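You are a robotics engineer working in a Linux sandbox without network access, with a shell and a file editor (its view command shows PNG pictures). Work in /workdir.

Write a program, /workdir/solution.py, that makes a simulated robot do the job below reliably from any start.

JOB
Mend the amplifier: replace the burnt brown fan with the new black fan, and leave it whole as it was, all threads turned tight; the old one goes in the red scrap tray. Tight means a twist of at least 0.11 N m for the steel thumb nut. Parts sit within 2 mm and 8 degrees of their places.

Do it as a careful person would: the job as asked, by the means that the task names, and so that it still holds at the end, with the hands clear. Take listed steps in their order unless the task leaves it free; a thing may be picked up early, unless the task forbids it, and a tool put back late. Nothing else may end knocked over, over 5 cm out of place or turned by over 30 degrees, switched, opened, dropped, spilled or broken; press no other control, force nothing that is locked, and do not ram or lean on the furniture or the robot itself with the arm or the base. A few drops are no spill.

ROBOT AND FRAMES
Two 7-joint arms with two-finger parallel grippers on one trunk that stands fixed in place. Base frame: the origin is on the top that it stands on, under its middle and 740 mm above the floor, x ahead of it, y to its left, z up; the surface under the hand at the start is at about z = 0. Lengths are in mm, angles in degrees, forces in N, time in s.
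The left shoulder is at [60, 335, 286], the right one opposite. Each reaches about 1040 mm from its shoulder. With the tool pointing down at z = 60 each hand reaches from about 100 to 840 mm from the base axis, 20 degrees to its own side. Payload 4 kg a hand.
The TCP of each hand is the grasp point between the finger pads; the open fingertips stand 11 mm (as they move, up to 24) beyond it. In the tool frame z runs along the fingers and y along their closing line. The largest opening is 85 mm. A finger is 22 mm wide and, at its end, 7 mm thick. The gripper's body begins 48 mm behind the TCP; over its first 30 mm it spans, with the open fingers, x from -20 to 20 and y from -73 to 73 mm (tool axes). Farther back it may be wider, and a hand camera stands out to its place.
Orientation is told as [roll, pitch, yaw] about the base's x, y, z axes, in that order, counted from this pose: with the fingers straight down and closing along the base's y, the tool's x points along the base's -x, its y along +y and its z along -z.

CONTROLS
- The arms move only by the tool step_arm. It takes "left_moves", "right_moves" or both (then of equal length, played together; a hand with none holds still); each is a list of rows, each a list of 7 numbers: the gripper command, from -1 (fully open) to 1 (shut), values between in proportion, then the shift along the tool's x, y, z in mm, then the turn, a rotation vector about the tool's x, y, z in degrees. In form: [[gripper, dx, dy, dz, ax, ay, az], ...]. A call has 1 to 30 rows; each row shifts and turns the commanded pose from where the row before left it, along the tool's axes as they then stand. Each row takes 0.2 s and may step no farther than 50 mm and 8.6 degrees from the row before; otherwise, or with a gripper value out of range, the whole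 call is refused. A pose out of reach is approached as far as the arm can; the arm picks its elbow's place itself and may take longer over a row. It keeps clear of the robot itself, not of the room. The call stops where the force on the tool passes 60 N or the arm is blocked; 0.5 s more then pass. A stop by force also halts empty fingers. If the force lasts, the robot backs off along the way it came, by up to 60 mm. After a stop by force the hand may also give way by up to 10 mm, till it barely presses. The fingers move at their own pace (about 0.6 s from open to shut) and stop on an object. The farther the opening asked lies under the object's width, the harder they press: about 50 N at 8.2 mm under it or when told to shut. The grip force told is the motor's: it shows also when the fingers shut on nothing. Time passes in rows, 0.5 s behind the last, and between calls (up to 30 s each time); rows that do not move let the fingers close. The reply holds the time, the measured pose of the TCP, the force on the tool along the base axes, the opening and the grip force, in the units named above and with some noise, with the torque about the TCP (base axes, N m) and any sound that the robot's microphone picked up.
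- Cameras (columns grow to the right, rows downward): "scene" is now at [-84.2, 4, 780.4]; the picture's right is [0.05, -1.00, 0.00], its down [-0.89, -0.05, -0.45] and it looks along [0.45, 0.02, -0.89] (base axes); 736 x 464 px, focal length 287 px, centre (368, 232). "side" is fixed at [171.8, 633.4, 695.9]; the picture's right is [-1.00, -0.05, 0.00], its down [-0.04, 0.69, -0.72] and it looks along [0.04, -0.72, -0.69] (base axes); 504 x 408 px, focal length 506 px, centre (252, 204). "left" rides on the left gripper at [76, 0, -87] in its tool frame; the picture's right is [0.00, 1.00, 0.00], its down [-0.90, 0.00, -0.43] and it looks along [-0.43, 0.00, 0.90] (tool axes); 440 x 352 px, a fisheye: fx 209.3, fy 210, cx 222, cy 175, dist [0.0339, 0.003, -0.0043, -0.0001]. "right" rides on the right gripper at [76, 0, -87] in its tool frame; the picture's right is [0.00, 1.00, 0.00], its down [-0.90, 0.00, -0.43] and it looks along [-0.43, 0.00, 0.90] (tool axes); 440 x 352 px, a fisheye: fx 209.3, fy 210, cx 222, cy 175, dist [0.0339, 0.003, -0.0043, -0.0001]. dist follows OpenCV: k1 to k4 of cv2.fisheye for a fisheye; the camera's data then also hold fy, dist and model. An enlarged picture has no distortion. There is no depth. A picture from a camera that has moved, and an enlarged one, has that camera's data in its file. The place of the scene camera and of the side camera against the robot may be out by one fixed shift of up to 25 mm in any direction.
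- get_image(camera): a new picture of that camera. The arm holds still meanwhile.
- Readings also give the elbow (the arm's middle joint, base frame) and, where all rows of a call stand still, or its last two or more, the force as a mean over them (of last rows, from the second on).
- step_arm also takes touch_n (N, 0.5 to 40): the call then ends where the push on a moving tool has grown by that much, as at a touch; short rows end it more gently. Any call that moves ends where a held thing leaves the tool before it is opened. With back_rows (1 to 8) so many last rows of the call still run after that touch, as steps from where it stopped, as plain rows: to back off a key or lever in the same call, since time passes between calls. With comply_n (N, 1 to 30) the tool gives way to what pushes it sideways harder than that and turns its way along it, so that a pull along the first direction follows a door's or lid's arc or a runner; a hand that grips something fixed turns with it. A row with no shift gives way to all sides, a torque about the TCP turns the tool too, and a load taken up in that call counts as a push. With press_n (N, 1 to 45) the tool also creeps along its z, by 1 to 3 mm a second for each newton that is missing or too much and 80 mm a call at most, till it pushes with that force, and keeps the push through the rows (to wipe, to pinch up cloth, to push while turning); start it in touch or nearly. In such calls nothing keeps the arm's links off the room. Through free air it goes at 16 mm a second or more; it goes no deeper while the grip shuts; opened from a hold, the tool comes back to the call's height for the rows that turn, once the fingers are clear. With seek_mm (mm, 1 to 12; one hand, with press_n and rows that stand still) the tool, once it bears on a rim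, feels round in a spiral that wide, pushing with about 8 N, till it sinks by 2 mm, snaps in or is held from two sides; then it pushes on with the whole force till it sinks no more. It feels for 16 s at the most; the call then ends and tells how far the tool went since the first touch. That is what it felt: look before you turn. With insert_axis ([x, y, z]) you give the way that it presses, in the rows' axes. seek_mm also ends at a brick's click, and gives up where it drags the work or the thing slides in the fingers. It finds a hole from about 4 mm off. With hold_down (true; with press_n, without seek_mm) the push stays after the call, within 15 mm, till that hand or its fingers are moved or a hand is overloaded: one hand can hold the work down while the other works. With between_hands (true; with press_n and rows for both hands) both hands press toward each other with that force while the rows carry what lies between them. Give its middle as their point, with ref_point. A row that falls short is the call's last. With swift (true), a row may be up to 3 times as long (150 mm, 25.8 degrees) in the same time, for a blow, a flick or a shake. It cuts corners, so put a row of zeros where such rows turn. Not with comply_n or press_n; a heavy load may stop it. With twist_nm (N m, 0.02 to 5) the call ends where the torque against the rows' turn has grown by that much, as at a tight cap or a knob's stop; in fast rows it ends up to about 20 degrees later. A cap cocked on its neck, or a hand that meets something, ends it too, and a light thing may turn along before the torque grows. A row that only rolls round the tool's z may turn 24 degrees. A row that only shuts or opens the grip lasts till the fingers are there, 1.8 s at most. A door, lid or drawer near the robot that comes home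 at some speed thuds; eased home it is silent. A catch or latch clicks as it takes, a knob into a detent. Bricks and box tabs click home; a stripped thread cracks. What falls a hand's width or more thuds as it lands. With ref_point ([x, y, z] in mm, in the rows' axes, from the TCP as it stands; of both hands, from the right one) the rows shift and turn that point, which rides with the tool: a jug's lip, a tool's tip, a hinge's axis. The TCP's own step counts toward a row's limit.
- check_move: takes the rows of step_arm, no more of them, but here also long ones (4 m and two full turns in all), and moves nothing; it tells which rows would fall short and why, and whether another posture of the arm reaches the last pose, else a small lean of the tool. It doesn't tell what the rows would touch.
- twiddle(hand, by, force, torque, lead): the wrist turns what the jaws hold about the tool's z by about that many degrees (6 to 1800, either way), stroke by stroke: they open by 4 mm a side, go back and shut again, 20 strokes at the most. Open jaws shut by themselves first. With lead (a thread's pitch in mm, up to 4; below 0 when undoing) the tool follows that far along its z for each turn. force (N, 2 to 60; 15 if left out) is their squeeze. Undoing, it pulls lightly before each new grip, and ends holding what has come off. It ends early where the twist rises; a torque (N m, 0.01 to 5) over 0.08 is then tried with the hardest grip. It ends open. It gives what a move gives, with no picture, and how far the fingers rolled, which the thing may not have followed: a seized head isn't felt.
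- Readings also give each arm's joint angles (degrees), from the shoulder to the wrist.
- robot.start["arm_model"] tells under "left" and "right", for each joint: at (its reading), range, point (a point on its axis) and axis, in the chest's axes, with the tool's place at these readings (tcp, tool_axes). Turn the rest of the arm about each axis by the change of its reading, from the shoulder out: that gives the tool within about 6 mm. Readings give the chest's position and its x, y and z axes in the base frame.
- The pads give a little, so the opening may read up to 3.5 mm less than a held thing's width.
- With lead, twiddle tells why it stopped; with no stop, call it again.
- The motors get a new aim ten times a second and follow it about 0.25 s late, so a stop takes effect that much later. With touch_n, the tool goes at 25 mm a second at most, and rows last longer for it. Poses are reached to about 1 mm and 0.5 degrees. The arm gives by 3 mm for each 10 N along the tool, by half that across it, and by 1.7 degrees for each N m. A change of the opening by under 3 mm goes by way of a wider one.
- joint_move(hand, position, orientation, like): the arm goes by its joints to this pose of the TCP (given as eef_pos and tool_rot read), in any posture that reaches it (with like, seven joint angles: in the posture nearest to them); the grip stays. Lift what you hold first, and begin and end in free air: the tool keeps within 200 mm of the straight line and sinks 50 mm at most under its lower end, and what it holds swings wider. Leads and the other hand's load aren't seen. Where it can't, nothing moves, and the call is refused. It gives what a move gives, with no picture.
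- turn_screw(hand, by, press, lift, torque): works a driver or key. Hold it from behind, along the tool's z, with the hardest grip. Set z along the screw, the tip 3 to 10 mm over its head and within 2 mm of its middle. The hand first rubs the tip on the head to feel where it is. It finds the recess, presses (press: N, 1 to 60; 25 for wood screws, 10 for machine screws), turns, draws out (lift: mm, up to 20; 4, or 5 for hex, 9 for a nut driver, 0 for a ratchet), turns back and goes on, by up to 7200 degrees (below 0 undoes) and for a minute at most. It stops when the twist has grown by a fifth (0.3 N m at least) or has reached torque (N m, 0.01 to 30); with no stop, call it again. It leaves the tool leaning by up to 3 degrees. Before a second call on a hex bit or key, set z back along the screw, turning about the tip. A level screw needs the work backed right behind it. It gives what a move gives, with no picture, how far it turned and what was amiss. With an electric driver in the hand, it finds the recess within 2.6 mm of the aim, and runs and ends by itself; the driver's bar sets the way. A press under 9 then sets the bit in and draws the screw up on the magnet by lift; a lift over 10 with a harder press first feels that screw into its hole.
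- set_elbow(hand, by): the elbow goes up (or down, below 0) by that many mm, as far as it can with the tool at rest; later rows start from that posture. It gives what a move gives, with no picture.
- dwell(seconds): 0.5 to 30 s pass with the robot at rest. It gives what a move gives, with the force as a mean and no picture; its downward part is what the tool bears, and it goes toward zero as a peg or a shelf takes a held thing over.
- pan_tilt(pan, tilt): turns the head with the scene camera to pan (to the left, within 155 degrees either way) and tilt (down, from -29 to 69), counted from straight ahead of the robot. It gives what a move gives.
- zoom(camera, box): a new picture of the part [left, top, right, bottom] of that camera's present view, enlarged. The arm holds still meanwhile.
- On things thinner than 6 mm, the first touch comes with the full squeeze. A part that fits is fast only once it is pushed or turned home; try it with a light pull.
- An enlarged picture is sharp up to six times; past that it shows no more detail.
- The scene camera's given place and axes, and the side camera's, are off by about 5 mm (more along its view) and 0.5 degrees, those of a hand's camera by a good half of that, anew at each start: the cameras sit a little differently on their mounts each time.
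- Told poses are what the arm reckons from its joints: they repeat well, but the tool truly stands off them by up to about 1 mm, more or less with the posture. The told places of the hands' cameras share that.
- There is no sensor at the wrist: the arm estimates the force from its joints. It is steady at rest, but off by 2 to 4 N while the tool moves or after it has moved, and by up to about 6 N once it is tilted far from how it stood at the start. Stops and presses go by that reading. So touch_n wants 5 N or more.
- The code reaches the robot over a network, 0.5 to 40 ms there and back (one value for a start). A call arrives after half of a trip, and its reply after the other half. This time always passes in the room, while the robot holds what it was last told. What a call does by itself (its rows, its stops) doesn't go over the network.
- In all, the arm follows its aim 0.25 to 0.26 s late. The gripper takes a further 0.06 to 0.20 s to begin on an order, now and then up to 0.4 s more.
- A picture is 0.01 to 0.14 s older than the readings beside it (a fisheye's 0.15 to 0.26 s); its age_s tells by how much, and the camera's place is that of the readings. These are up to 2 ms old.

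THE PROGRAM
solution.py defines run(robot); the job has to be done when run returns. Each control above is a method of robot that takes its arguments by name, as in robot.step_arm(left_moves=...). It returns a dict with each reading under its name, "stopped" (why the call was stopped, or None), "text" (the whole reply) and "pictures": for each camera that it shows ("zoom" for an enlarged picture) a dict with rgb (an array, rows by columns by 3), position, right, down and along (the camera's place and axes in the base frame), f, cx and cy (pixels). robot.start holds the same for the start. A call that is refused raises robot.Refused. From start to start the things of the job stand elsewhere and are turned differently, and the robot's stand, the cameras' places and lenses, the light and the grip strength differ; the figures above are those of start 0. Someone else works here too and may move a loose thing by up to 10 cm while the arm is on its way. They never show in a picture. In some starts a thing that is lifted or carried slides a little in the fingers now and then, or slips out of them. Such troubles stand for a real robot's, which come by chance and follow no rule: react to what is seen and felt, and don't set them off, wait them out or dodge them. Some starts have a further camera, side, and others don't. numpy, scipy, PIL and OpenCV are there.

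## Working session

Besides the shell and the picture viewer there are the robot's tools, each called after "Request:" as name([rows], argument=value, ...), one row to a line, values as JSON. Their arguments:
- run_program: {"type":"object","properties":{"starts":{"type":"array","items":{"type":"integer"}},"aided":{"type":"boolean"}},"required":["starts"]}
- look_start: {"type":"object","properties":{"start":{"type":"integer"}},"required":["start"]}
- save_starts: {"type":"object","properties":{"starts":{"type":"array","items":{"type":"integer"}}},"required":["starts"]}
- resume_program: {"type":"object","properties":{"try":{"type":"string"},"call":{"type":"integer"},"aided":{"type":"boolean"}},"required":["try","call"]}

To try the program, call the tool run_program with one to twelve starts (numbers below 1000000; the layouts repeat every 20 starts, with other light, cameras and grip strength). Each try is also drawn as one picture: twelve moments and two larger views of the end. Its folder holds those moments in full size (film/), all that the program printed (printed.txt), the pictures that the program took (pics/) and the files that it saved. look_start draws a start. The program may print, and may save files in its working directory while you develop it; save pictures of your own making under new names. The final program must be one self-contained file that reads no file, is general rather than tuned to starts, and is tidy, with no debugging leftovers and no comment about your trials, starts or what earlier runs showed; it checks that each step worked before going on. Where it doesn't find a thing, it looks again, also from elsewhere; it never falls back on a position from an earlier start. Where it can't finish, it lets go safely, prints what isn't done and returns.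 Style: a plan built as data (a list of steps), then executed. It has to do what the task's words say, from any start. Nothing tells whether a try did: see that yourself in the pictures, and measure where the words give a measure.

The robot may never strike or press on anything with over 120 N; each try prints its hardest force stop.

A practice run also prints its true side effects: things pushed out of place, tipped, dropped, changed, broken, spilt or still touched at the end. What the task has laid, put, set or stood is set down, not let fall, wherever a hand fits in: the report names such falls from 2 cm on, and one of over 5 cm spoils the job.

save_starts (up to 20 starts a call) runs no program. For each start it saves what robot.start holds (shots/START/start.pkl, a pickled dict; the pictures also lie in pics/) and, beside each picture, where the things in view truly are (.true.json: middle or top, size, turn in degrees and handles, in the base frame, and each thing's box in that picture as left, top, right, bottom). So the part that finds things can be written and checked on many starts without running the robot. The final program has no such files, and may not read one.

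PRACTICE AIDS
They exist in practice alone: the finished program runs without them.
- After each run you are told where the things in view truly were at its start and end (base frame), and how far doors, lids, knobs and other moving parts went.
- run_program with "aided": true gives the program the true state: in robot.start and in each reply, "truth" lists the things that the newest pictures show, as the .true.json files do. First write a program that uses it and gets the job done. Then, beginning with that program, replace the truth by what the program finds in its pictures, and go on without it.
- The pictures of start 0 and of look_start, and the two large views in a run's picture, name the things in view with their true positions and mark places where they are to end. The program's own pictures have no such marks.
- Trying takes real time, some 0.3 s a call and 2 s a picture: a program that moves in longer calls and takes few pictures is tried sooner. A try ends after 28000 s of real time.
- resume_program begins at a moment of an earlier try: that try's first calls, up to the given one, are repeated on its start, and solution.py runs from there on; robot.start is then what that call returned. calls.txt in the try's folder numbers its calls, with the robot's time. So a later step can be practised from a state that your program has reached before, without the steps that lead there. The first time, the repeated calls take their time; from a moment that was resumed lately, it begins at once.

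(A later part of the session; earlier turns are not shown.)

```bash
cd /workdir; ls; wc -l src/*; cat build.sh tail.py sub.py show.sh
```

```text
__pycache__
base.py
build.sh
dev.py
e1.py
e2.py
e3.py
e4.py
e5.py
e6.py
e7.py
e8.py
e9.py
mont.py
pics
rect.py
runs
shots
show.sh
solution.py
src
start0
sub.py
t1.py
t2.py
t3.py
t4.py
t5.py
tab.py
tab2.py
tail.py
v
x1.py
   69 src/a_geom.py
  265 src/b_view.py
   97 src/c_things.py
  192 src/d_hand.py
  555 src/e_job.py
   48 src/f_plan.py
 1226 total
#!/bin/bash
cd /workdir
if [ "$1" = final ]; then cat src/*.py > solution.py; else cat src/*.py tail.py > solution.py; fi
python3 -m py_compile solution.py && python3 -m pyflakes solution.py 2>/dev/null; wc -l solution.py


# ======== development tail (never in the final program)
import pickle as _pk, time as _time
np.set_printoptions(precision=2, suppress=True, linewidth=220)
_LOG = []
_NAMES = {"amplifier": ("amplifier heat sink", 2), "scrap tray": ("red scrap tray", 11), "old fan": ("burnt brown fan", 10), "new fan": ("new black fan", 10),
          "guard": ("grey fan guard", 4), "first nut": ("steel thumb nut", 9), "second nut": ("steel thumb nut", 9)}
class _Proxy:
    def __init__(s, robot):
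        s._r = robot; s.truth = []; s.time = 0; s.calls = 0; s.last = None; s.start = robot.start; s.Refused = robot.Refused
    def __getattr__(s, n):
        f = getattr(s._r, n)
        def call(**k):
            r = f(**k); s.calls += 1
            s.time = r.get('time', s.time)
            if r.get('pictures'):
                s.truth = r.get('truth') or []; s.last = list(r['pictures'].values())[0]
            extra = [l for l in r['text'].split('\n') if l and not l.startswith(('right_', 'chest', 'head', 'left_', 'time', 'right joints allow', 'left joints allow'))]
            if extra and n not in ('zoom', 'get_image') and not (k.get('touch_n') and 'force on the tool' in extra[0] and len(extra) == 1):
                print('  #%d %.0fs %s: %s' % (s.calls, s.time, n, ' | '.join(extra)[:260]))
            return r
        return call
def _note(job, thing, *a):
    R = job.robot; head = '  #%d %.0fs %s' % (R.calls, R.time, thing)
    if isinstance(a[0], str):
        if a[0] != 'twiddle': print(head, a[0], np.round(a[1], 2))
        return
    view, T, score = a
    name, up = _NAMES[thing.name]
    c = [t for t in R.truth if t['name'] == name and 'centre' in t]
    t = min(c, key=lambda t: np.linalg.norm(np.array(t['centre']) - (thing.position if T is None else T[:3, 3]))) if c else None
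    s = head + (' HELD' if isinstance(thing.carrier, Hand) else '') + ' score %.2f' % score
    if T is not None:
        s += ' at %s yaw %.1f tilt %.1f' % (T[:3, 3], yaw_of(T), tilt_of(T))
        if isinstance(thing.carrier, Hand):
            d = inverse(thing.carrier.pose) @ T; s += ' inhand %s %s' % (d[:3, 3], lean_of(d)[:2])
        if t: s += ' ERR %s yaw %.1f (true tilt %s)' % (apply(T, (0, 0, -up)) - t['centre'], wrap(yaw_of(T) - t['yaw'], 90), t['tilt'])
    print(s)
    _LOG.append(dict(name=thing.name, pic=R.last, mount=inverse(view.told) @ view.camera, hidden=view.hidden_by, expected=thing.pose, T=T, score=score, truth=t, call=R.calls,
                     held=thing.carrier.pose if isinstance(thing.carrier, Hand) else None))
Job.note = _note
_settle = Hand.settle
def _s(h, target):
    c = h.robot.calls; m0 = inverse(h.pose) @ target; _settle(h, target); m = inverse(h.pose) @ target
    print('     settle %d: %s %s -> %s %s j %s' % (h.robot.calls - c, m0[:3, 3], rotvec(m0[:3, :3]), m[:3, 3], rotvec(m[:3, :3]), h.reading[h.side + '_joint angles']))
Hand.settle = _s
_run = run
def _wrap(title, action):
    def go(job, *a):
        print('== %s  #%d %.0fs' % (title, job.robot.calls, job.robot.time))
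        return action(job, *a)
    return go
PLAN[:] = [(s[0], _wrap(s[0], s[1]), *s[2:]) for s in PLAN]
def run(robot):
    t0 = _time.process_time(); P = _Proxy(robot)
    try: _run(P)
    finally:
        _pk.dump(_LOG, open('log.pkl', 'wb')); print('cpu %.0f' % (_time.process_time() - t0)); print('.' * 1500)
def sub(path, pairs):
    s=open(path).read()
    for a,b in pairs:
        assert s.count(a)==1,(path,s.count(a),a)
        s=s.replace(a,b)
    open(path,'w').write(s)
def between(path,a,b,new):
    s=open(path).read(); i=s.index(a); j=s.index(b,i) if b else len(s)
    open(path,'w').write(s[:i]+new+s[j:])
#!/bin/bash
grep -v '^\.\.\.\.' /workdir/runs/$1/printed.txt | sed -e 's/  */ /g' -e 's/amplifier/amp/' -e 's/score //' -e 's/(true tilt \([0-9]*\))/tt\1/' -e 's/\[ /[/g' | cut -c1-${2:-200}
```

```bash
cd /workdir; cat src/a_geom.py src/b_view.py src/c_things.py
```

```text
from dataclasses import dataclass

import numpy as np
import cv2
from scipy.ndimage import map_coordinates
from scipy.optimize import least_squares
from scipy.spatial.transform import Rotation

# ---------------------------------------------------------------- rigid poses (4 x 4, mm)

UP = np.array([0.0, 0.0, 1.0])
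POINTING_DOWN = np.diag([-1.0, 1.0, -1.0])


def turn(rotvec):
    """Rotation matrix of a rotation vector given in degrees."""
    return cv2.Rodrigues(np.radians(np.asarray(rotvec, float)))[0]


def rotvec(R):
    return Rotation.from_matrix(R).as_rotvec(degrees=True)


def pose(p=(0, 0, 0), R=np.eye(3)):
    T = np.eye(4)
    T[:3, :3], T[:3, 3] = R, p
    return T


def level(p, yaw=0.0):
    return pose(p, turn([0, 0, yaw]))


def raised(T, by):
    return pose(T[:3, 3] + by * UP, T[:3, :3])


def inverse(T):
    return pose(-T[:3, :3].T @ T[:3, 3], T[:3, :3].T)


def apply(T, points):
    return np.asarray(points, float) @ T[:3, :3].T + T[:3, 3]


def yaw_of(T):
    return np.degrees(np.arctan2(T[1, 0] - T[0, 1], T[0, 0] + T[1, 1]))


def lean_of(T):
    """The rotation vector that tips the vertical onto the frame's z."""
    return unit(np.cross(UP, T[:3, 2])) * tilt_of(T)


def tilt_of(T):
    return np.degrees(np.arccos(np.clip(T[2, 2], -1, 1)))


def wrap(angle, period=360.0):
    return (angle + period / 2) % period - period / 2


def unit(v):
    return v / np.maximum(np.linalg.norm(v, axis=-1, keepdims=True), 1e-9)


def apart(a, b):
    """Horizontal distance of two points."""
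    return float(np.hypot(a[0] - b[0], a[1] - b[1]))


# ---------------------------------------------------------------- pictures

CHANNELS = {
    "light": lambda c: c.mean(2),
    "blue": lambda c: c[..., 2] - c[..., :2].max(2),
    "red": lambda c: c[..., 0] - c[..., 1:].max(2),
    "yellow": lambda c: c[..., :2].mean(2) - c[..., 2],
}
DARK = 25.0  # added to a brightness before it divides a contrast


class View:
    """A picture with its camera; `mount` corrects the camera's told place."""

    def __init__(self, picture, mount=np.eye(4), hidden_by=()):
        self.rgb = cv2.GaussianBlur(np.asarray(picture["rgb"], np.float32), (0, 0), 0.7)
        axes = np.array([picture["right"], picture["down"], picture["along"]], float).T
        self.told = pose(picture["position"], Rotation.from_matrix(axes).as_matrix())
        self.camera = self.told @ mount
        self.eye = self.camera[:3, 3]
        self.focal = np.array([picture["f"], picture.get("fy", picture["f"])], float)
        self.centre = np.array([picture["cx"], picture["cy"]], float) - 0.5
        self.size = np.array(self.rgb.shape[1::-1])
        self.fisheye = picture["dist"] if picture.get("model") == "fisheye" else None
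        self.hidden_by = list(hidden_by)
        self.channels = {name: make(self.rgb) for name, make in CHANNELS.items()}

    def project(self, points):
        c = (np.asarray(points, float) - self.eye) @ self.camera[:3, :3]
        if self.fisheye is None:
            flat = c[..., :2] / np.maximum(c[..., 2:], 1.0)
        else:
            angle = np.arctan2(np.linalg.norm(c[..., :2], axis=-1, keepdims=True), c[..., 2:])
            bent = angle * (1 + sum(k * angle ** (2 * i + 2) for i, k in enumerate(self.fisheye)))
            flat = unit(c[..., :2]) * np.where(angle < 1.05, bent, 9.0)
        return self.centre + self.focal * flat

    def shows(self, pixels, margin=0.0):
        return ((pixels >= margin) & (pixels <= self.size - 1 - margin)).all(-1)

    def pixel_size(self, point):
        return np.linalg.norm(self.eye - point) / self.focal[0]

    def plan(self, middle, half, cell):
        """The picture laid out on the level plane through `middle`.

        Gives the cells' points, which of them are seen, their colours and each channel's relative slope.
        """
        ticks = np.arange(-np.ceil(half / cell), np.ceil(half / cell) + 1) * cell
        x, y = np.meshgrid(ticks, ticks)
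        points = np.asarray(middle, float) + np.stack([x, y, 0 * x], -1)
        pixels = self.project(points).astype(np.float32)
        seen = self.shows(pixels) & ~blocked(self.eye, points.reshape(-1, 3), self.hidden_by).reshape(x.shape)
        rgb = cv2.GaussianBlur(self.rgb, (0, 0), max(0.3, 0.5 * cell / self.pixel_size(middle)))
        rgb = cv2.remap(rgb, pixels, None, cv2.INTER_LINEAR, borderMode=cv2.BORDER_REPLICATE)
        light = cv2.GaussianBlur(rgb.mean(2), (0, 0), 1.0) + DARK
        slopes = {name: (cv2.Sobel(make(rgb), -1, 1, 0) + 1j * cv2.Sobel(make(rgb), -1, 0, 1)) * seen / (4 * light)
                  for name, make in CHANNELS.items()}
        return points, seen, rgb, slopes


def box_distance(points, box):
    """Distance of points from a box (pose, low corner, high corner); negative inside it."""
    T, low, high = box
    local = apply(inverse(T), points)
    beyond = np.maximum(low - local, local - high)
    return np.linalg.norm(np.maximum(beyond, 0), axis=-1) + np.minimum(beyond.max(-1), 0)


def blocked(eye, points, boxes):
    """Which points lie behind one of the boxes, seen from eye."""
    hidden = np.zeros(len(points), bool)
    for T, low, high in boxes:
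        back = inverse(T)
        start = apply(back, points)
        ray = apply(back, eye) - start
        ray[np.abs(ray) < 1e-9] = 1e-9
        a, b = (np.asarray(low) - start) / ray, (np.asarray(high) - start) / ray
        enter, leave = np.minimum(a, b).max(1), np.maximum(a, b).min(1)
        hidden |= (enter < leave) & (leave > 0) & (enter < 1)
    return hidden


# ---------------------------------------------------------------- finding edge models in pictures

class Edges:
    """Points along level edges of a part, with their outward directions.

    sign: how the channel changes going outward (0: either way).
    wall: the height of the wall below the edge; where that wall faces the camera, the
    outline is its foot (a wall of None hides the point there instead).
    """

    def __init__(self, outline, z, channel, sign, wall=0.0):
        points, outward = outline
        self.points = np.c_[points, np.full(len(points), float(z))]
        self.outward = np.c_[outward, np.zeros(len(points))]
        self.channel, self.sign, self.wall = channel, sign, wall

    def seen_from(self, eye):
        """Points, directions along the edge and directions across it, in the part's frame."""
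        points = self.points.copy()
        facing = ((eye - points) * self.outward).sum(1) > 0
        keep = ~facing if self.wall is None else np.ones(len(points), bool)
        points[facing, 2] -= self.wall or 0.0
        return points[keep], np.cross(UP, self.outward[keep]), self.outward[keep]


class Drum:
    """The outline of a cylinder about the part's z, and the rim of the end that faces the camera."""

    sign = 0

    def __init__(self, radius, top, bottom, channel):
        self.radius, self.ends, self.channel = radius, (top, bottom), channel
        self.outward = np.c_[circle(1.0, int(5 * radius))[1], np.zeros(int(5 * radius))]
        self.points = self.outward * radius + UP * bottom

    def seen_from(self, eye):
        pieces = []
        wall_faces = self.outward @ eye > self.radius
        for z, face in zip(self.ends, (UP, -UP)):
            outward = self.outward[wall_faces | ((eye[2] - z) * face[2] > 0)]
            across = unit(outward - np.outer(outward @ unit(eye), unit(eye)))
            pieces.append((outward * self.radius + UP * z, np.cross(UP, outward), across))
        if np.hypot(*eye[:2]) > 2 * self.radius:
            heights = np.linspace(*self.ends, 8)[1:-1]
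            for side in (-1, 1):
                angle = np.arctan2(eye[1], eye[0]) + side * np.arccos(self.radius / np.hypot(*eye[:2]))
                outward = np.tile([np.cos(angle), np.sin(angle), 0.0], (len(heights), 1))
                pieces.append((outward * self.radius + np.outer(heights, UP), 0 * outward + UP, outward))
        return joined(pieces)


def circle(radius, count, centre=(0, 0), inward=False, bars=0.0):
    angle = (np.arange(count) + 0.5) * 2 * np.pi / count
    outward = np.c_[np.cos(angle), np.sin(angle)]
    keep = np.abs(outward * radius).min(1) >= bars
    return (outward * radius + centre)[keep], (-outward if inward else outward)[keep]


def rectangle(half_x, half_y, corner, pitch=2.5):
    points, outward = [], []
    for axis, (across, along) in enumerate([(half_x, half_y), (half_y, half_x)]):
        for side in (-1, 1):
            for t in np.linspace(corner - along, along - corner, int(2 * (along - corner) / pitch) + 1):
                points.append(np.roll([side * across, t], axis))
                outward.append(np.roll([side, 0.0], axis))
    return np.array(points), np.array(outward)


def joined(outlines):
    return tuple(np.concatenate(part) for part in zip(*outlines))


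def search(view, model, turns, middle, radius, count=1, own=()):
    """The poses around `middle`, at its height, at which the model's edges best match the picture.

    turns: the orientations to try; own: boxes in the model's frame that hide parts of it.
    Gives (merit, pose) pairs, the best first.
    """
    middle = np.asarray(middle, float)
    cell = max(1.0, 0.8 * view.pixel_size(middle))
    extent = max(np.linalg.norm(edges.points, axis=1).max() for edges in model) + 20
    points, seen, _, slopes = view.plan(middle, radius + extent, cell)
    fields = {}
    for channel, signed in {(edges.channel, edges.sign != 0) for edges in model}:
        slope = slopes[channel] / (np.abs(slopes[channel]) + 0.08)
        slope = slope if signed else slope ** 2 / (np.abs(slope) + 1e-9)
        fields[channel, signed] = np.fft.fft2(slope)
    ray = view.eye - middle
    best, which = np.full(seen.shape, -1.0), np.zeros(seen.shape, int)
    for i, R in enumerate(turns):
        stencils, total = {key: np.zeros(seen.shape, complex) for key in fields}, 0
        for edges in model:
            seen_edges = edges.seen_from(ray @ R)
            local, along, across = (v[~blocked(ray @ R, seen_edges[0], own)] @ R.T for v in seen_edges)
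            flat = local + (local - ray) * local[:, 2:] / (ray[2] - local[:, 2:])
            along, across = (v - np.outer(v[:, 2] / ray[2], ray) for v in (along, across))
            normal = 1j * (along[:, 0] + 1j * along[:, 1])
            normal *= np.sign((normal.conj() * (across[:, 0] + 1j * across[:, 1])).real) / (np.abs(normal) + 1e-9)
            column, row = np.round(flat[:, :2] / cell).astype(int).T
            np.add.at(stencils[edges.channel, edges.sign != 0], (row, column),
                      normal * edges.sign if edges.sign else normal ** 2)
            total += len(local)
        merit = np.fft.ifft2(sum(fields[key] * np.fft.fft2(stencils[key]).conj() for key in fields)).real / total
        which[merit > best], best = i, np.maximum(best, merit)
    best[np.linalg.norm(points - middle, axis=-1) > radius] = -1
    found = []
    for _ in range(count):
        at = np.unravel_index(best.argmax(), best.shape)
        if best[at] > 0:
            found.append((float(best[at]), pose(points[at], turns[which[at]])))
        best[np.linalg.norm(points - points[at], axis=-1) < 0.5 * extent] = -1
    return found


def match_edges(view, model, T, reach, boxes):
    """For each visible model point: the point, the picture's normal, and where the edge really is."""
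    found, expected = [np.zeros((0, 8))], 0
    eye = apply(inverse(T), view.eye)
    for edges in model:
        local, along, across = edges.seen_from(eye)
        points = apply(T, local)
        pixels = view.project(points)
        along, across = (view.project(apply(T, local + 0.1 * v)) - pixels for v in (along, across))
        normal = unit(np.c_[along[:, 1], -along[:, 0]])
        per_mm = 10 * (normal * across).sum(1)
        normal *= np.sign(per_mm)[:, None]
        keep = view.shows(pixels, 3) & ~blocked(view.eye, points, boxes) & (np.abs(per_mm) > 0.05)
        if not keep.any():
            continue
        local, pixels, normal, per_mm = local[keep], pixels[keep], normal[keep], np.abs(per_mm[keep])
        expected += len(local)
        span = max(2.0, reach * float(np.median(per_mm)))
        steps = np.arange(-np.ceil(span) - 1.5, np.ceil(span) + 1.6, 0.5)
        side = np.c_[-normal[:, 1], normal[:, 0]]
        at = (pixels[:, None, None] + steps[:, None, None] * normal[:, None, None]
              + np.array([-1.5, 0, 1.5])[:, None] * side[:, None, None])
        profile, light = (map_coordinates(view.channels[name], [at[..., 1], at[..., 0]], order=1, mode="nearest")
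                          .mean(2) for name in (edges.channel, "light"))
        slope = (profile[:, 4:] - profile[:, :-4]) / (light.mean(1, keepdims=True) + DARK)
        slope = slope * edges.sign if edges.sign else np.abs(slope)
        steps = steps[2:-2]
        peak = (slope[:, 1:-1] >= slope[:, :-2]) & (slope[:, 1:-1] >= slope[:, 2:])
        merit = np.sqrt(np.maximum(slope[:, 1:-1], 0)) * peak * np.exp(-0.5 * (steps[1:-1] / span) ** 2)
        best = merit.argmax(1) + 1
        rows = np.arange(len(best))
        before, top, after = slope[rows, best - 1], slope[rows, best], slope[rows, best + 1]
        shift = steps[best] + 0.25 * (before - after) / np.minimum(before - 2 * top + after, -1e-9)
        good = (merit.max(1) > 0) & (top > 0.03)
        target = (pixels * normal).sum(1) + shift
        found.append(np.c_[local, normal, target, per_mm, np.minimum(top / 0.15, 1.0)][good])
    return np.concatenate(found), expected


def fit(view, model, guess, slack, own=(), tolerance=0.3):
    """Pose that lays the model's edges on those in the view, and the share of edges that agree.

    slack: how far the pose may be expected to lie from the guess (mm, then degrees, base axes).
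    own: boxes in the model's frame that hide parts of it; tolerance: of an edge that agrees (mm).
    """
    def posed(q):
        return pose(guess[:3, 3] + q[:3], turn(q[3:]) @ guess[:3, :3])

    def misses(q):
        return ((view.project(apply(posed(q), m[:, :3])) * m[:, 3:5]).sum(1) - m[:, 5]) / m[:, 6]

    q, prior = np.zeros(6), np.diag(1.0 / np.square(slack))
    for reach in np.maximum((3, 2, 1.2, 0.7, 0.5), 1.5 * tolerance):
        T = posed(q)
        m, expected = match_edges(view, model, T, reach, view.hidden_by + [(T @ B, *size) for B, *size in own])
        if len(m) < 12:
            return guess, 0.0
        miss = misses(q)
        slopes = np.stack([(misses(q + 0.01 * d) - miss) / 0.01 for d in np.eye(6)], 1)
        step = np.zeros(6)
        for scale in np.array([1.0, 0.6, 0.4, 0.3, 0.25]) * reach:
            weight = m[:, 7] / (1 + ((miss + slopes @ step) / scale) ** 2) ** 2 / reach ** 2
            step = -np.linalg.solve((slopes.T * weight) @ slopes + prior,
                                    (slopes.T * weight) @ miss + prior @ q)
        q = q + step
    return posed(q), float((np.abs(misses(q)) < tolerance).sum() / max(expected, 40))


# ---------------------------------------------------------------- the things of the job

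@dataclass(eq=False)
class Shape:
    """How a kind of thing looks and is held. Its frame lies in the middle of its top face."""
    edges: list
    solids: list            # boxes (low corner, high corner) that it fills
    height: float
    radius: float           # of its outline, seen from above
    symmetry: float         # the turn that leaves it looking the same (0: round)
    agree: float            # the share of its edges that a picture has to confirm
    width: float = 0.0      # between the pads
    depth: float = 0.0      # of the fingertips under its top face
    room: float = 0.0       # the free ground that it and the fingers need around its middle
    slack: tuple = (8, 8, 8, 10, 10, 10)  # how freely a picture may shift (mm) and turn (degrees) it
    tolerance: float = 0.3  # how far an edge in a picture may lie from the model's
    leans: bool = False     # whether it may lie aslant
    held: list = None       # the edges that show how it sits in the fingers, if they are others

    def turns(self, around=0.0):
        return [turn([0, 0, around - self.symmetry / 2 + yaw]) for yaw in np.arange(0, self.symmetry or 1, 6)]


HOLES = [(20, -20), (-20, 20), (20, 20), (-20, -20)]
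STUDS, STUD_HEIGHT = HOLES[:2], 35.0
PITCH, THREAD_TURN = 0.7, 2200.0  # mm a turn; degrees from the thread's start to the nut's seat
TWIST = 0.16                      # N m: safely over the 0.11 that counts as tight

SQUARE = rectangle(25, 25, 4)
BORES = joined([circle(2.4, 10, hole) for hole in HOLES])
FAN_EDGES = [Edges(circle(23.4, 60), 0, "light", 1), Edges(BORES, 0, "light", 1)]
RINGS = [(3.9, 6.1), (9.35, 11.55), (14.85, 17.05), (19.85, 22.0), (23.35,)]

AMPLIFIER = Shape(
    [Edges(rectangle(34, 39, 4), 0, "blue", -1, 2.0),
     Edges(circle(23, 60, inward=True), 0, "blue", -1, None),
     Edges(joined([circle(3.5, 12, hole) for hole in HOLES[2:]]), 0, "blue", 1)],
    [((-38, -62, -38), (38, 62, -16)), ((-34, -39, -16), (34, 39, -0.5))]
    + [((x - 2, y - 2, 0), (x + 2, y + 2, STUD_HEIGHT)) for x, y in STUDS],
    height=38, radius=52, symmetry=180, agree=0.7)
TRAY = Shape(
    [Edges(rectangle(50, 50, 10), 0, "red", -1, None)],
    [((-50, -50, -22), (50, 50, 0))],
    height=22, radius=65, symmetry=90, agree=0.5, leans=True)
NEW_FAN = Shape(
    FAN_EDGES + [Edges(circle(9.1, 48), 0, "light", -1), Edges(SQUARE, 0, "light", 0, 20)],
    [((-25, -25, -19.5), (25, 25, -0.5))],
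    height=20, radius=34, symmetry=90, agree=0.6, width=50, depth=13, room=50, leans=True)
OLD_FAN = Shape(
    FAN_EDGES + [Edges(circle(9.0, 48), -0.5, "red", 1), Edges(SQUARE, 0, "light", 0, 20)],
    [((-25, -25, -19.5), (25, 25, -0.5))],
    height=20, radius=34, symmetry=90, agree=0.6, width=50, depth=12, room=50, leans=True)
GUARD = Shape(
    [Edges(circle(r, 12 + 4 * int(r / 3), inward=not outer, bars=2), 0, "light", -1)
     for ring in RINGS for outer, r in enumerate(ring)]
    + [Edges(BORES, 0, "light", 1), Edges(SQUARE, 0, "light", 0)],
    [((-25, -25, -7.5), (25, 25, -0.5))],
    height=8, radius=34, symmetry=90, agree=0.7, width=50, depth=6, room=48)
NUT = Shape(
    [Edges(circle(8.6, 40), -1, "yellow", 1), Edges(circle(8.6, 40), -1, "light", 0)],
    [((-9, -9, -17.5), (9, 9, 0))],
    height=18, radius=12, symmetry=0, agree=0.48, width=17.5, depth=14.5, room=30,
    slack=(4, 4, 3, 0.3, 0.3, 0.1), tolerance=0.5, held=[Drum(8.5, -1, -11.5, "light")])


class Thing:
    """A thing and what is known of its pose: on its own, or relative to what carries it."""

    def __init__(self, name, shape, seat=None):
        self.name, self.shape = name, shape
        self.seat = seat  # its place in the whole amplifier
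        self.carrier = self.relative = None

    def __str__(self):
        return self.name

    @property
    def pose(self):
        return self.relative if self.carrier is None else self.carrier.pose @ self.relative

    @property
    def position(self):
        return self.pose[:3, 3]

    @property
    def boxes(self):
        return [] if self.relative is None else [(self.pose, *solid) for solid in self.shape.solids]

    def place(self, T, carrier=None):
        self.carrier, self.relative = carrier, T if carrier is None else inverse(carrier.pose) @ T

    def like_before(self, T):
        """Of the poses that look the same as T, the one turned least from the known pose."""
        turned = yaw_of(inverse(self.pose) @ T)
        return T @ level((0, 0, 0), (wrap(turned, self.shape.symmetry) if self.shape.symmetry else 0) - turned)
```

```bash
cd /workdir; cat src/d_hand.py src/f_plan.py
```

```text
# ---------------------------------------------------------------- a hand

class Trouble(Exception):
    """Something didn't go as it should; the step may be tried again."""


FULLY_OPEN = 85.0
REACH = (250.0, 700.0)  # horizontal distance from the shoulder, with the fingers down
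SPIN_LIMIT = 130.0      # of the wrist's roll from the middle of its range; farther, the elbow swings out
TOUCH = 6.0             # N


def fingertip(gap):
    """How far the fingertips stand beyond the TCP at this opening."""
    return float(np.interp(gap, [0, 10, 18, 26, 38, 50, 58, 72, 85], [24, 24.4, 24.3, 24, 22.8, 21, 19.2, 15.6, 11]))


def hand_outline(gap):
    """Points on the outside of the fingers, the gripper's body and its camera."""
    profile = [(11, 0, 0), (11, 7, 0), (11, 14, 7), (12, 17, 20), (13, 20, 32), (18, 38, 45)]
    fingers = [(x * wide, side * (gap / 2 + out), up - fingertip(gap))
               for wide, out, up in profile for x in (-1, 0, 1) for side in (-1, 1)]
    body = [(x, y, 48) for x in (-20, 0, 20) for y in np.linspace(-73, 73, 13)]
    camera = [(x, y, 74) for x in (-100, -80, -60, -40) for y in (-18, 0, 18)]
    return np.array(fingers + body + camera)


class Hand:
    """One arm. Its frame lies at the TCP with z up the fingers, y along their closing line
    and the camera on the side of -x, so that it is level while the fingers point down."""

    def __init__(self, robot, side):
        self.robot, self.side, self.reading = robot, side, robot.start
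        self.outward = 1 if side == "left" else -1
        self.shoulder = np.add(robot.start["chest position"], robot.start["arm_model"][side]["point"][1])
        self.opening = FULLY_OPEN
        self.load = None
        self.mount = None
        self.lens = View(robot.start["pictures"][side])
        self.lens_place = inverse(self.pose) @ self.lens.told

    @property
    def pose(self):
        angles = self.reading[self.side + "_tool_rot"]
        return pose(self.reading[self.side + "_eef_pos"], Rotation.from_euler("xyz", angles, degrees=True).as_matrix())

    @property
    def position(self):
        return self.pose[:3, 3]

    @property
    def gap(self):
        return self.reading[self.side + "_finger_gap"]

    @property
    def boxes(self):
        """What of the hand can hide things from its camera."""
        half, tip = self.gap / 2, fingertip(self.gap)
        solids = [((-38, -75, 45), (38, 75, 200))]
        for wide, out, low, high in ((12, 15, -1, 40), (20, 42, 30, 75)):
            solids += [((-wide, half - 1, low - tip), (wide, half + out, high - tip)),
                       ((-wide, -half - out, low - tip), (wide, 1 - half, high - tip))]
        return [(self.pose, *solid) for solid in solids]

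    # -- where the arm can go

    def reaches(self, point):
        return REACH[0] <= apart(point, self.shoulder) <= REACH[1]

    def bearing(self, point):
        return np.degrees(np.arctan2(point[1] - self.shoulder[1], point[0] - self.shoulder[0]))

    def spin(self, T):
        """The wrist's roll at this pose: 0 with the camera on the side away from the shoulder."""
        return wrap(yaw_of(T) - self.bearing(T[:3, 3]) - 180)

    def at(self, point, spin):
        return level(point, self.bearing(point) + 180 + spin)

    # -- moving

    def row(self, shift=(0, 0, 0), rotation=(0, 0, 0), opening=None):
        grip = 1 - 2 * (self.opening if opening is None else opening) / FULLY_OPEN
        return [float(v) for v in (grip, *POINTING_DOWN @ shift, *POINTING_DOWN @ rotation)]

    def roll_rows(self, angle, rise=0.0):
        count = int(np.ceil(abs(angle) / 19.5))
        return [self.row((0, 0, rise / count), (0, 0, angle / count))] * count if count else []

    def rows_to(self, target, pace):
        start = self.pose
        shift, lean = target[:3, 3] - start[:3, 3], lean_of(target) - lean_of(start)
        roll = self.spin(target) - self.spin(start) + wrap(self.bearing(target[:3, 3]) - self.bearing(start[:3, 3]))
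        count = int(max(np.linalg.norm(shift) / pace, (abs(roll) + np.linalg.norm(lean)) / 8.4)) + 1
        way = [pose(start[:3, 3] + s * shift, turn(lean_of(start) + s * lean) @ turn([0, 0, yaw_of(start) + s * roll]))
               for s in np.linspace(0, 1, count + 1)]
        steps = [inverse(a) @ b for a, b in zip(way, way[1:])]
        return [self.row(step[:3, 3], rotvec(step[:3, :3])) for step in steps]

    def send(self, rows, **options):
        """Plays the rows; tells whether a stop cut them short."""
        for first in range(0, len(rows), 30):
            self.reading = self.robot.step_arm(**{self.side + "_moves": rows[first:first + 30]}, **options)
            self.check_load()
            if self.reading["stopped"]:
                return True
        return False

    def check_load(self):
        if self.load and self.gap < min(self.load.shape.width, self.load.shape.height) - 4:
            thing, self.load = self.load, None
            thing.place(thing.pose)
            raise Trouble(f"the {thing} slipped out of the fingers")

    def move(self, target, pace=40.0):
        """A straight move through free air."""
        if self.send(self.rows_to(target, pace) + [self.row()]):
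            raise Trouble(f"the {self.side} hand was stopped on its way")
        if np.linalg.norm(self.position - target[:3, 3]) > 8:
            raise Trouble(f"the {self.side} hand didn't get where it should")

    def settle(self, target):
        """Takes out what a move has left of the way."""
        for _ in range(2):
            miss = inverse(self.pose) @ target
            if np.hypot(*apply(miss, -20 * UP)[:2]) < 0.5 and np.linalg.norm(rotvec(miss[:3, :3])) < 0.5:
                break
            self.move(target)

    def feel(self, target, pace=2.0, force=TOUCH):
        """A slow straight move; tells whether it ended at a touch."""
        return self.send(self.rows_to(target, pace), touch_n=force)

    def rise(self, height, pace=30.0):
        if self.position[2] < height - 3:
            self.move(raised(self.pose, height - self.position[2]), pace)

    def travel(self, target, height):
        """Up to that height, across, and down to the target: the last of the way down by feel."""
        self.rise(height)
        across = raised(target, max(0.0, height - target[2, 3]))
        roll = self.spin(across) - self.spin(self.pose)
        if abs(roll) > 50:
            self.send(self.roll_rows(roll))
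        self.move(across, 30.0 if self.load else 45.0)
        drop = across[2, 3] - target[2, 3]
        if drop > 50:
            self.move(raised(target, 35), 20.0)
        if drop > 1 and self.feel(target, 5.0, TOUCH + 4):
            raise Trouble(f"the {self.side} hand met something on its way down")

    def swing_to(self, point, spin):
        """A move by the joints that ends with the elbow up and forward, far from the joints' ends."""
        T = self.at(point, spin)
        like = [-self.outward * self.bearing(point), 20, 0, 90, 0, 70, -self.outward * spin]
        self.reading = self.robot.joint_move(hand=self.side, position=[float(v) for v in point],
                                             orientation=[0.0, 0.0, float(yaw_of(T))], like=[float(v) for v in like])
        if self.reading["stopped"]:
            raise Trouble(f"the {self.side} arm was stopped on its way")

    # -- gripping

    def open(self, opening):
        if self.load:
            self.load.place(self.load.pose)
        self.opening, self.load = min(opening, FULLY_OPEN), None
        self.send([self.row()])

    def shut(self, width):
        """Closes the fingers on something of that width."""
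        self.opening = 0.0
        self.send([self.row()] * 2)
        if abs(self.gap - width) > 3:
            raise Trouble(f"the fingers closed to {self.gap:.0f} mm instead of {width:.0f}")

    # -- looking

    def view(self, picture):
        return View(picture, np.eye(4) if self.mount is None else self.mount, self.boxes)

    def wide_view(self):
        return self.view(self.robot.get_image(camera=self.side)["pictures"][self.side])

    def close_view(self, point, radius):
        self.lens.camera = self.pose @ self.lens_place
        self.lens.eye = self.lens.camera[:3, 3]
        half = np.clip(radius / self.lens.pixel_size(point), 36, 150)
        middle = np.clip(self.lens.project(point), half, self.lens.size - half)
        box = [int(v) for v in (*(middle - half), *(middle + half))]
        return self.view(self.robot.zoom(camera=self.side, box=box)["pictures"]["zoom"])


# ---------------------------------------------------------------- the plan

PLAN = [
    # (what it is called, the action, the thing that it works on)
    ("find the things", Job.survey, None),
    ("undo the first nut", Job.take_off, "first nut"),
    ("undo the second nut", Job.take_off, "second nut"),
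    ("lift off the guard", Job.take_off, "guard"),
    ("lay the old fan in the scrap tray", Job.scrap, "old fan"),
    ("fit the new fan", Job.fit_on, "new fan"),
    ("put the guard back", Job.fit_on, "guard"),
    ("screw the first nut tight", Job.screw_on, "first nut"),
    ("screw the second nut tight", Job.screw_on, "second nut"),
    ("look the work over", Job.inspect, None),
]


TRIES = 6


def attempt(job, action, *arguments):
    """Runs an action; tells what went wrong, if anything."""
    try:
        action(job, *arguments)
    except (Trouble, job.robot.Refused) as trouble:
        return str(trouble)
    return None


def run(robot):
    job = Job(robot)
    for number, (title, action, name) in enumerate(PLAN):
        for _ in range(TRIES):
            trouble = attempt(job, action, *([job.things[name]] if name else []))
            if trouble is None:
                break
            print(f"Trying to {title}: {trouble}.")
            attempt(job, Job.back_off)
        else:
            print("Not done: " + "; ".join(step[0] for step in PLAN[number:]) + ".")
            break
    else:
        print("The amplifier is mended.")
    trouble = attempt(job, Job.withdraw)
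    if trouble:
        print(f"Getting clear: {trouble}.")
```

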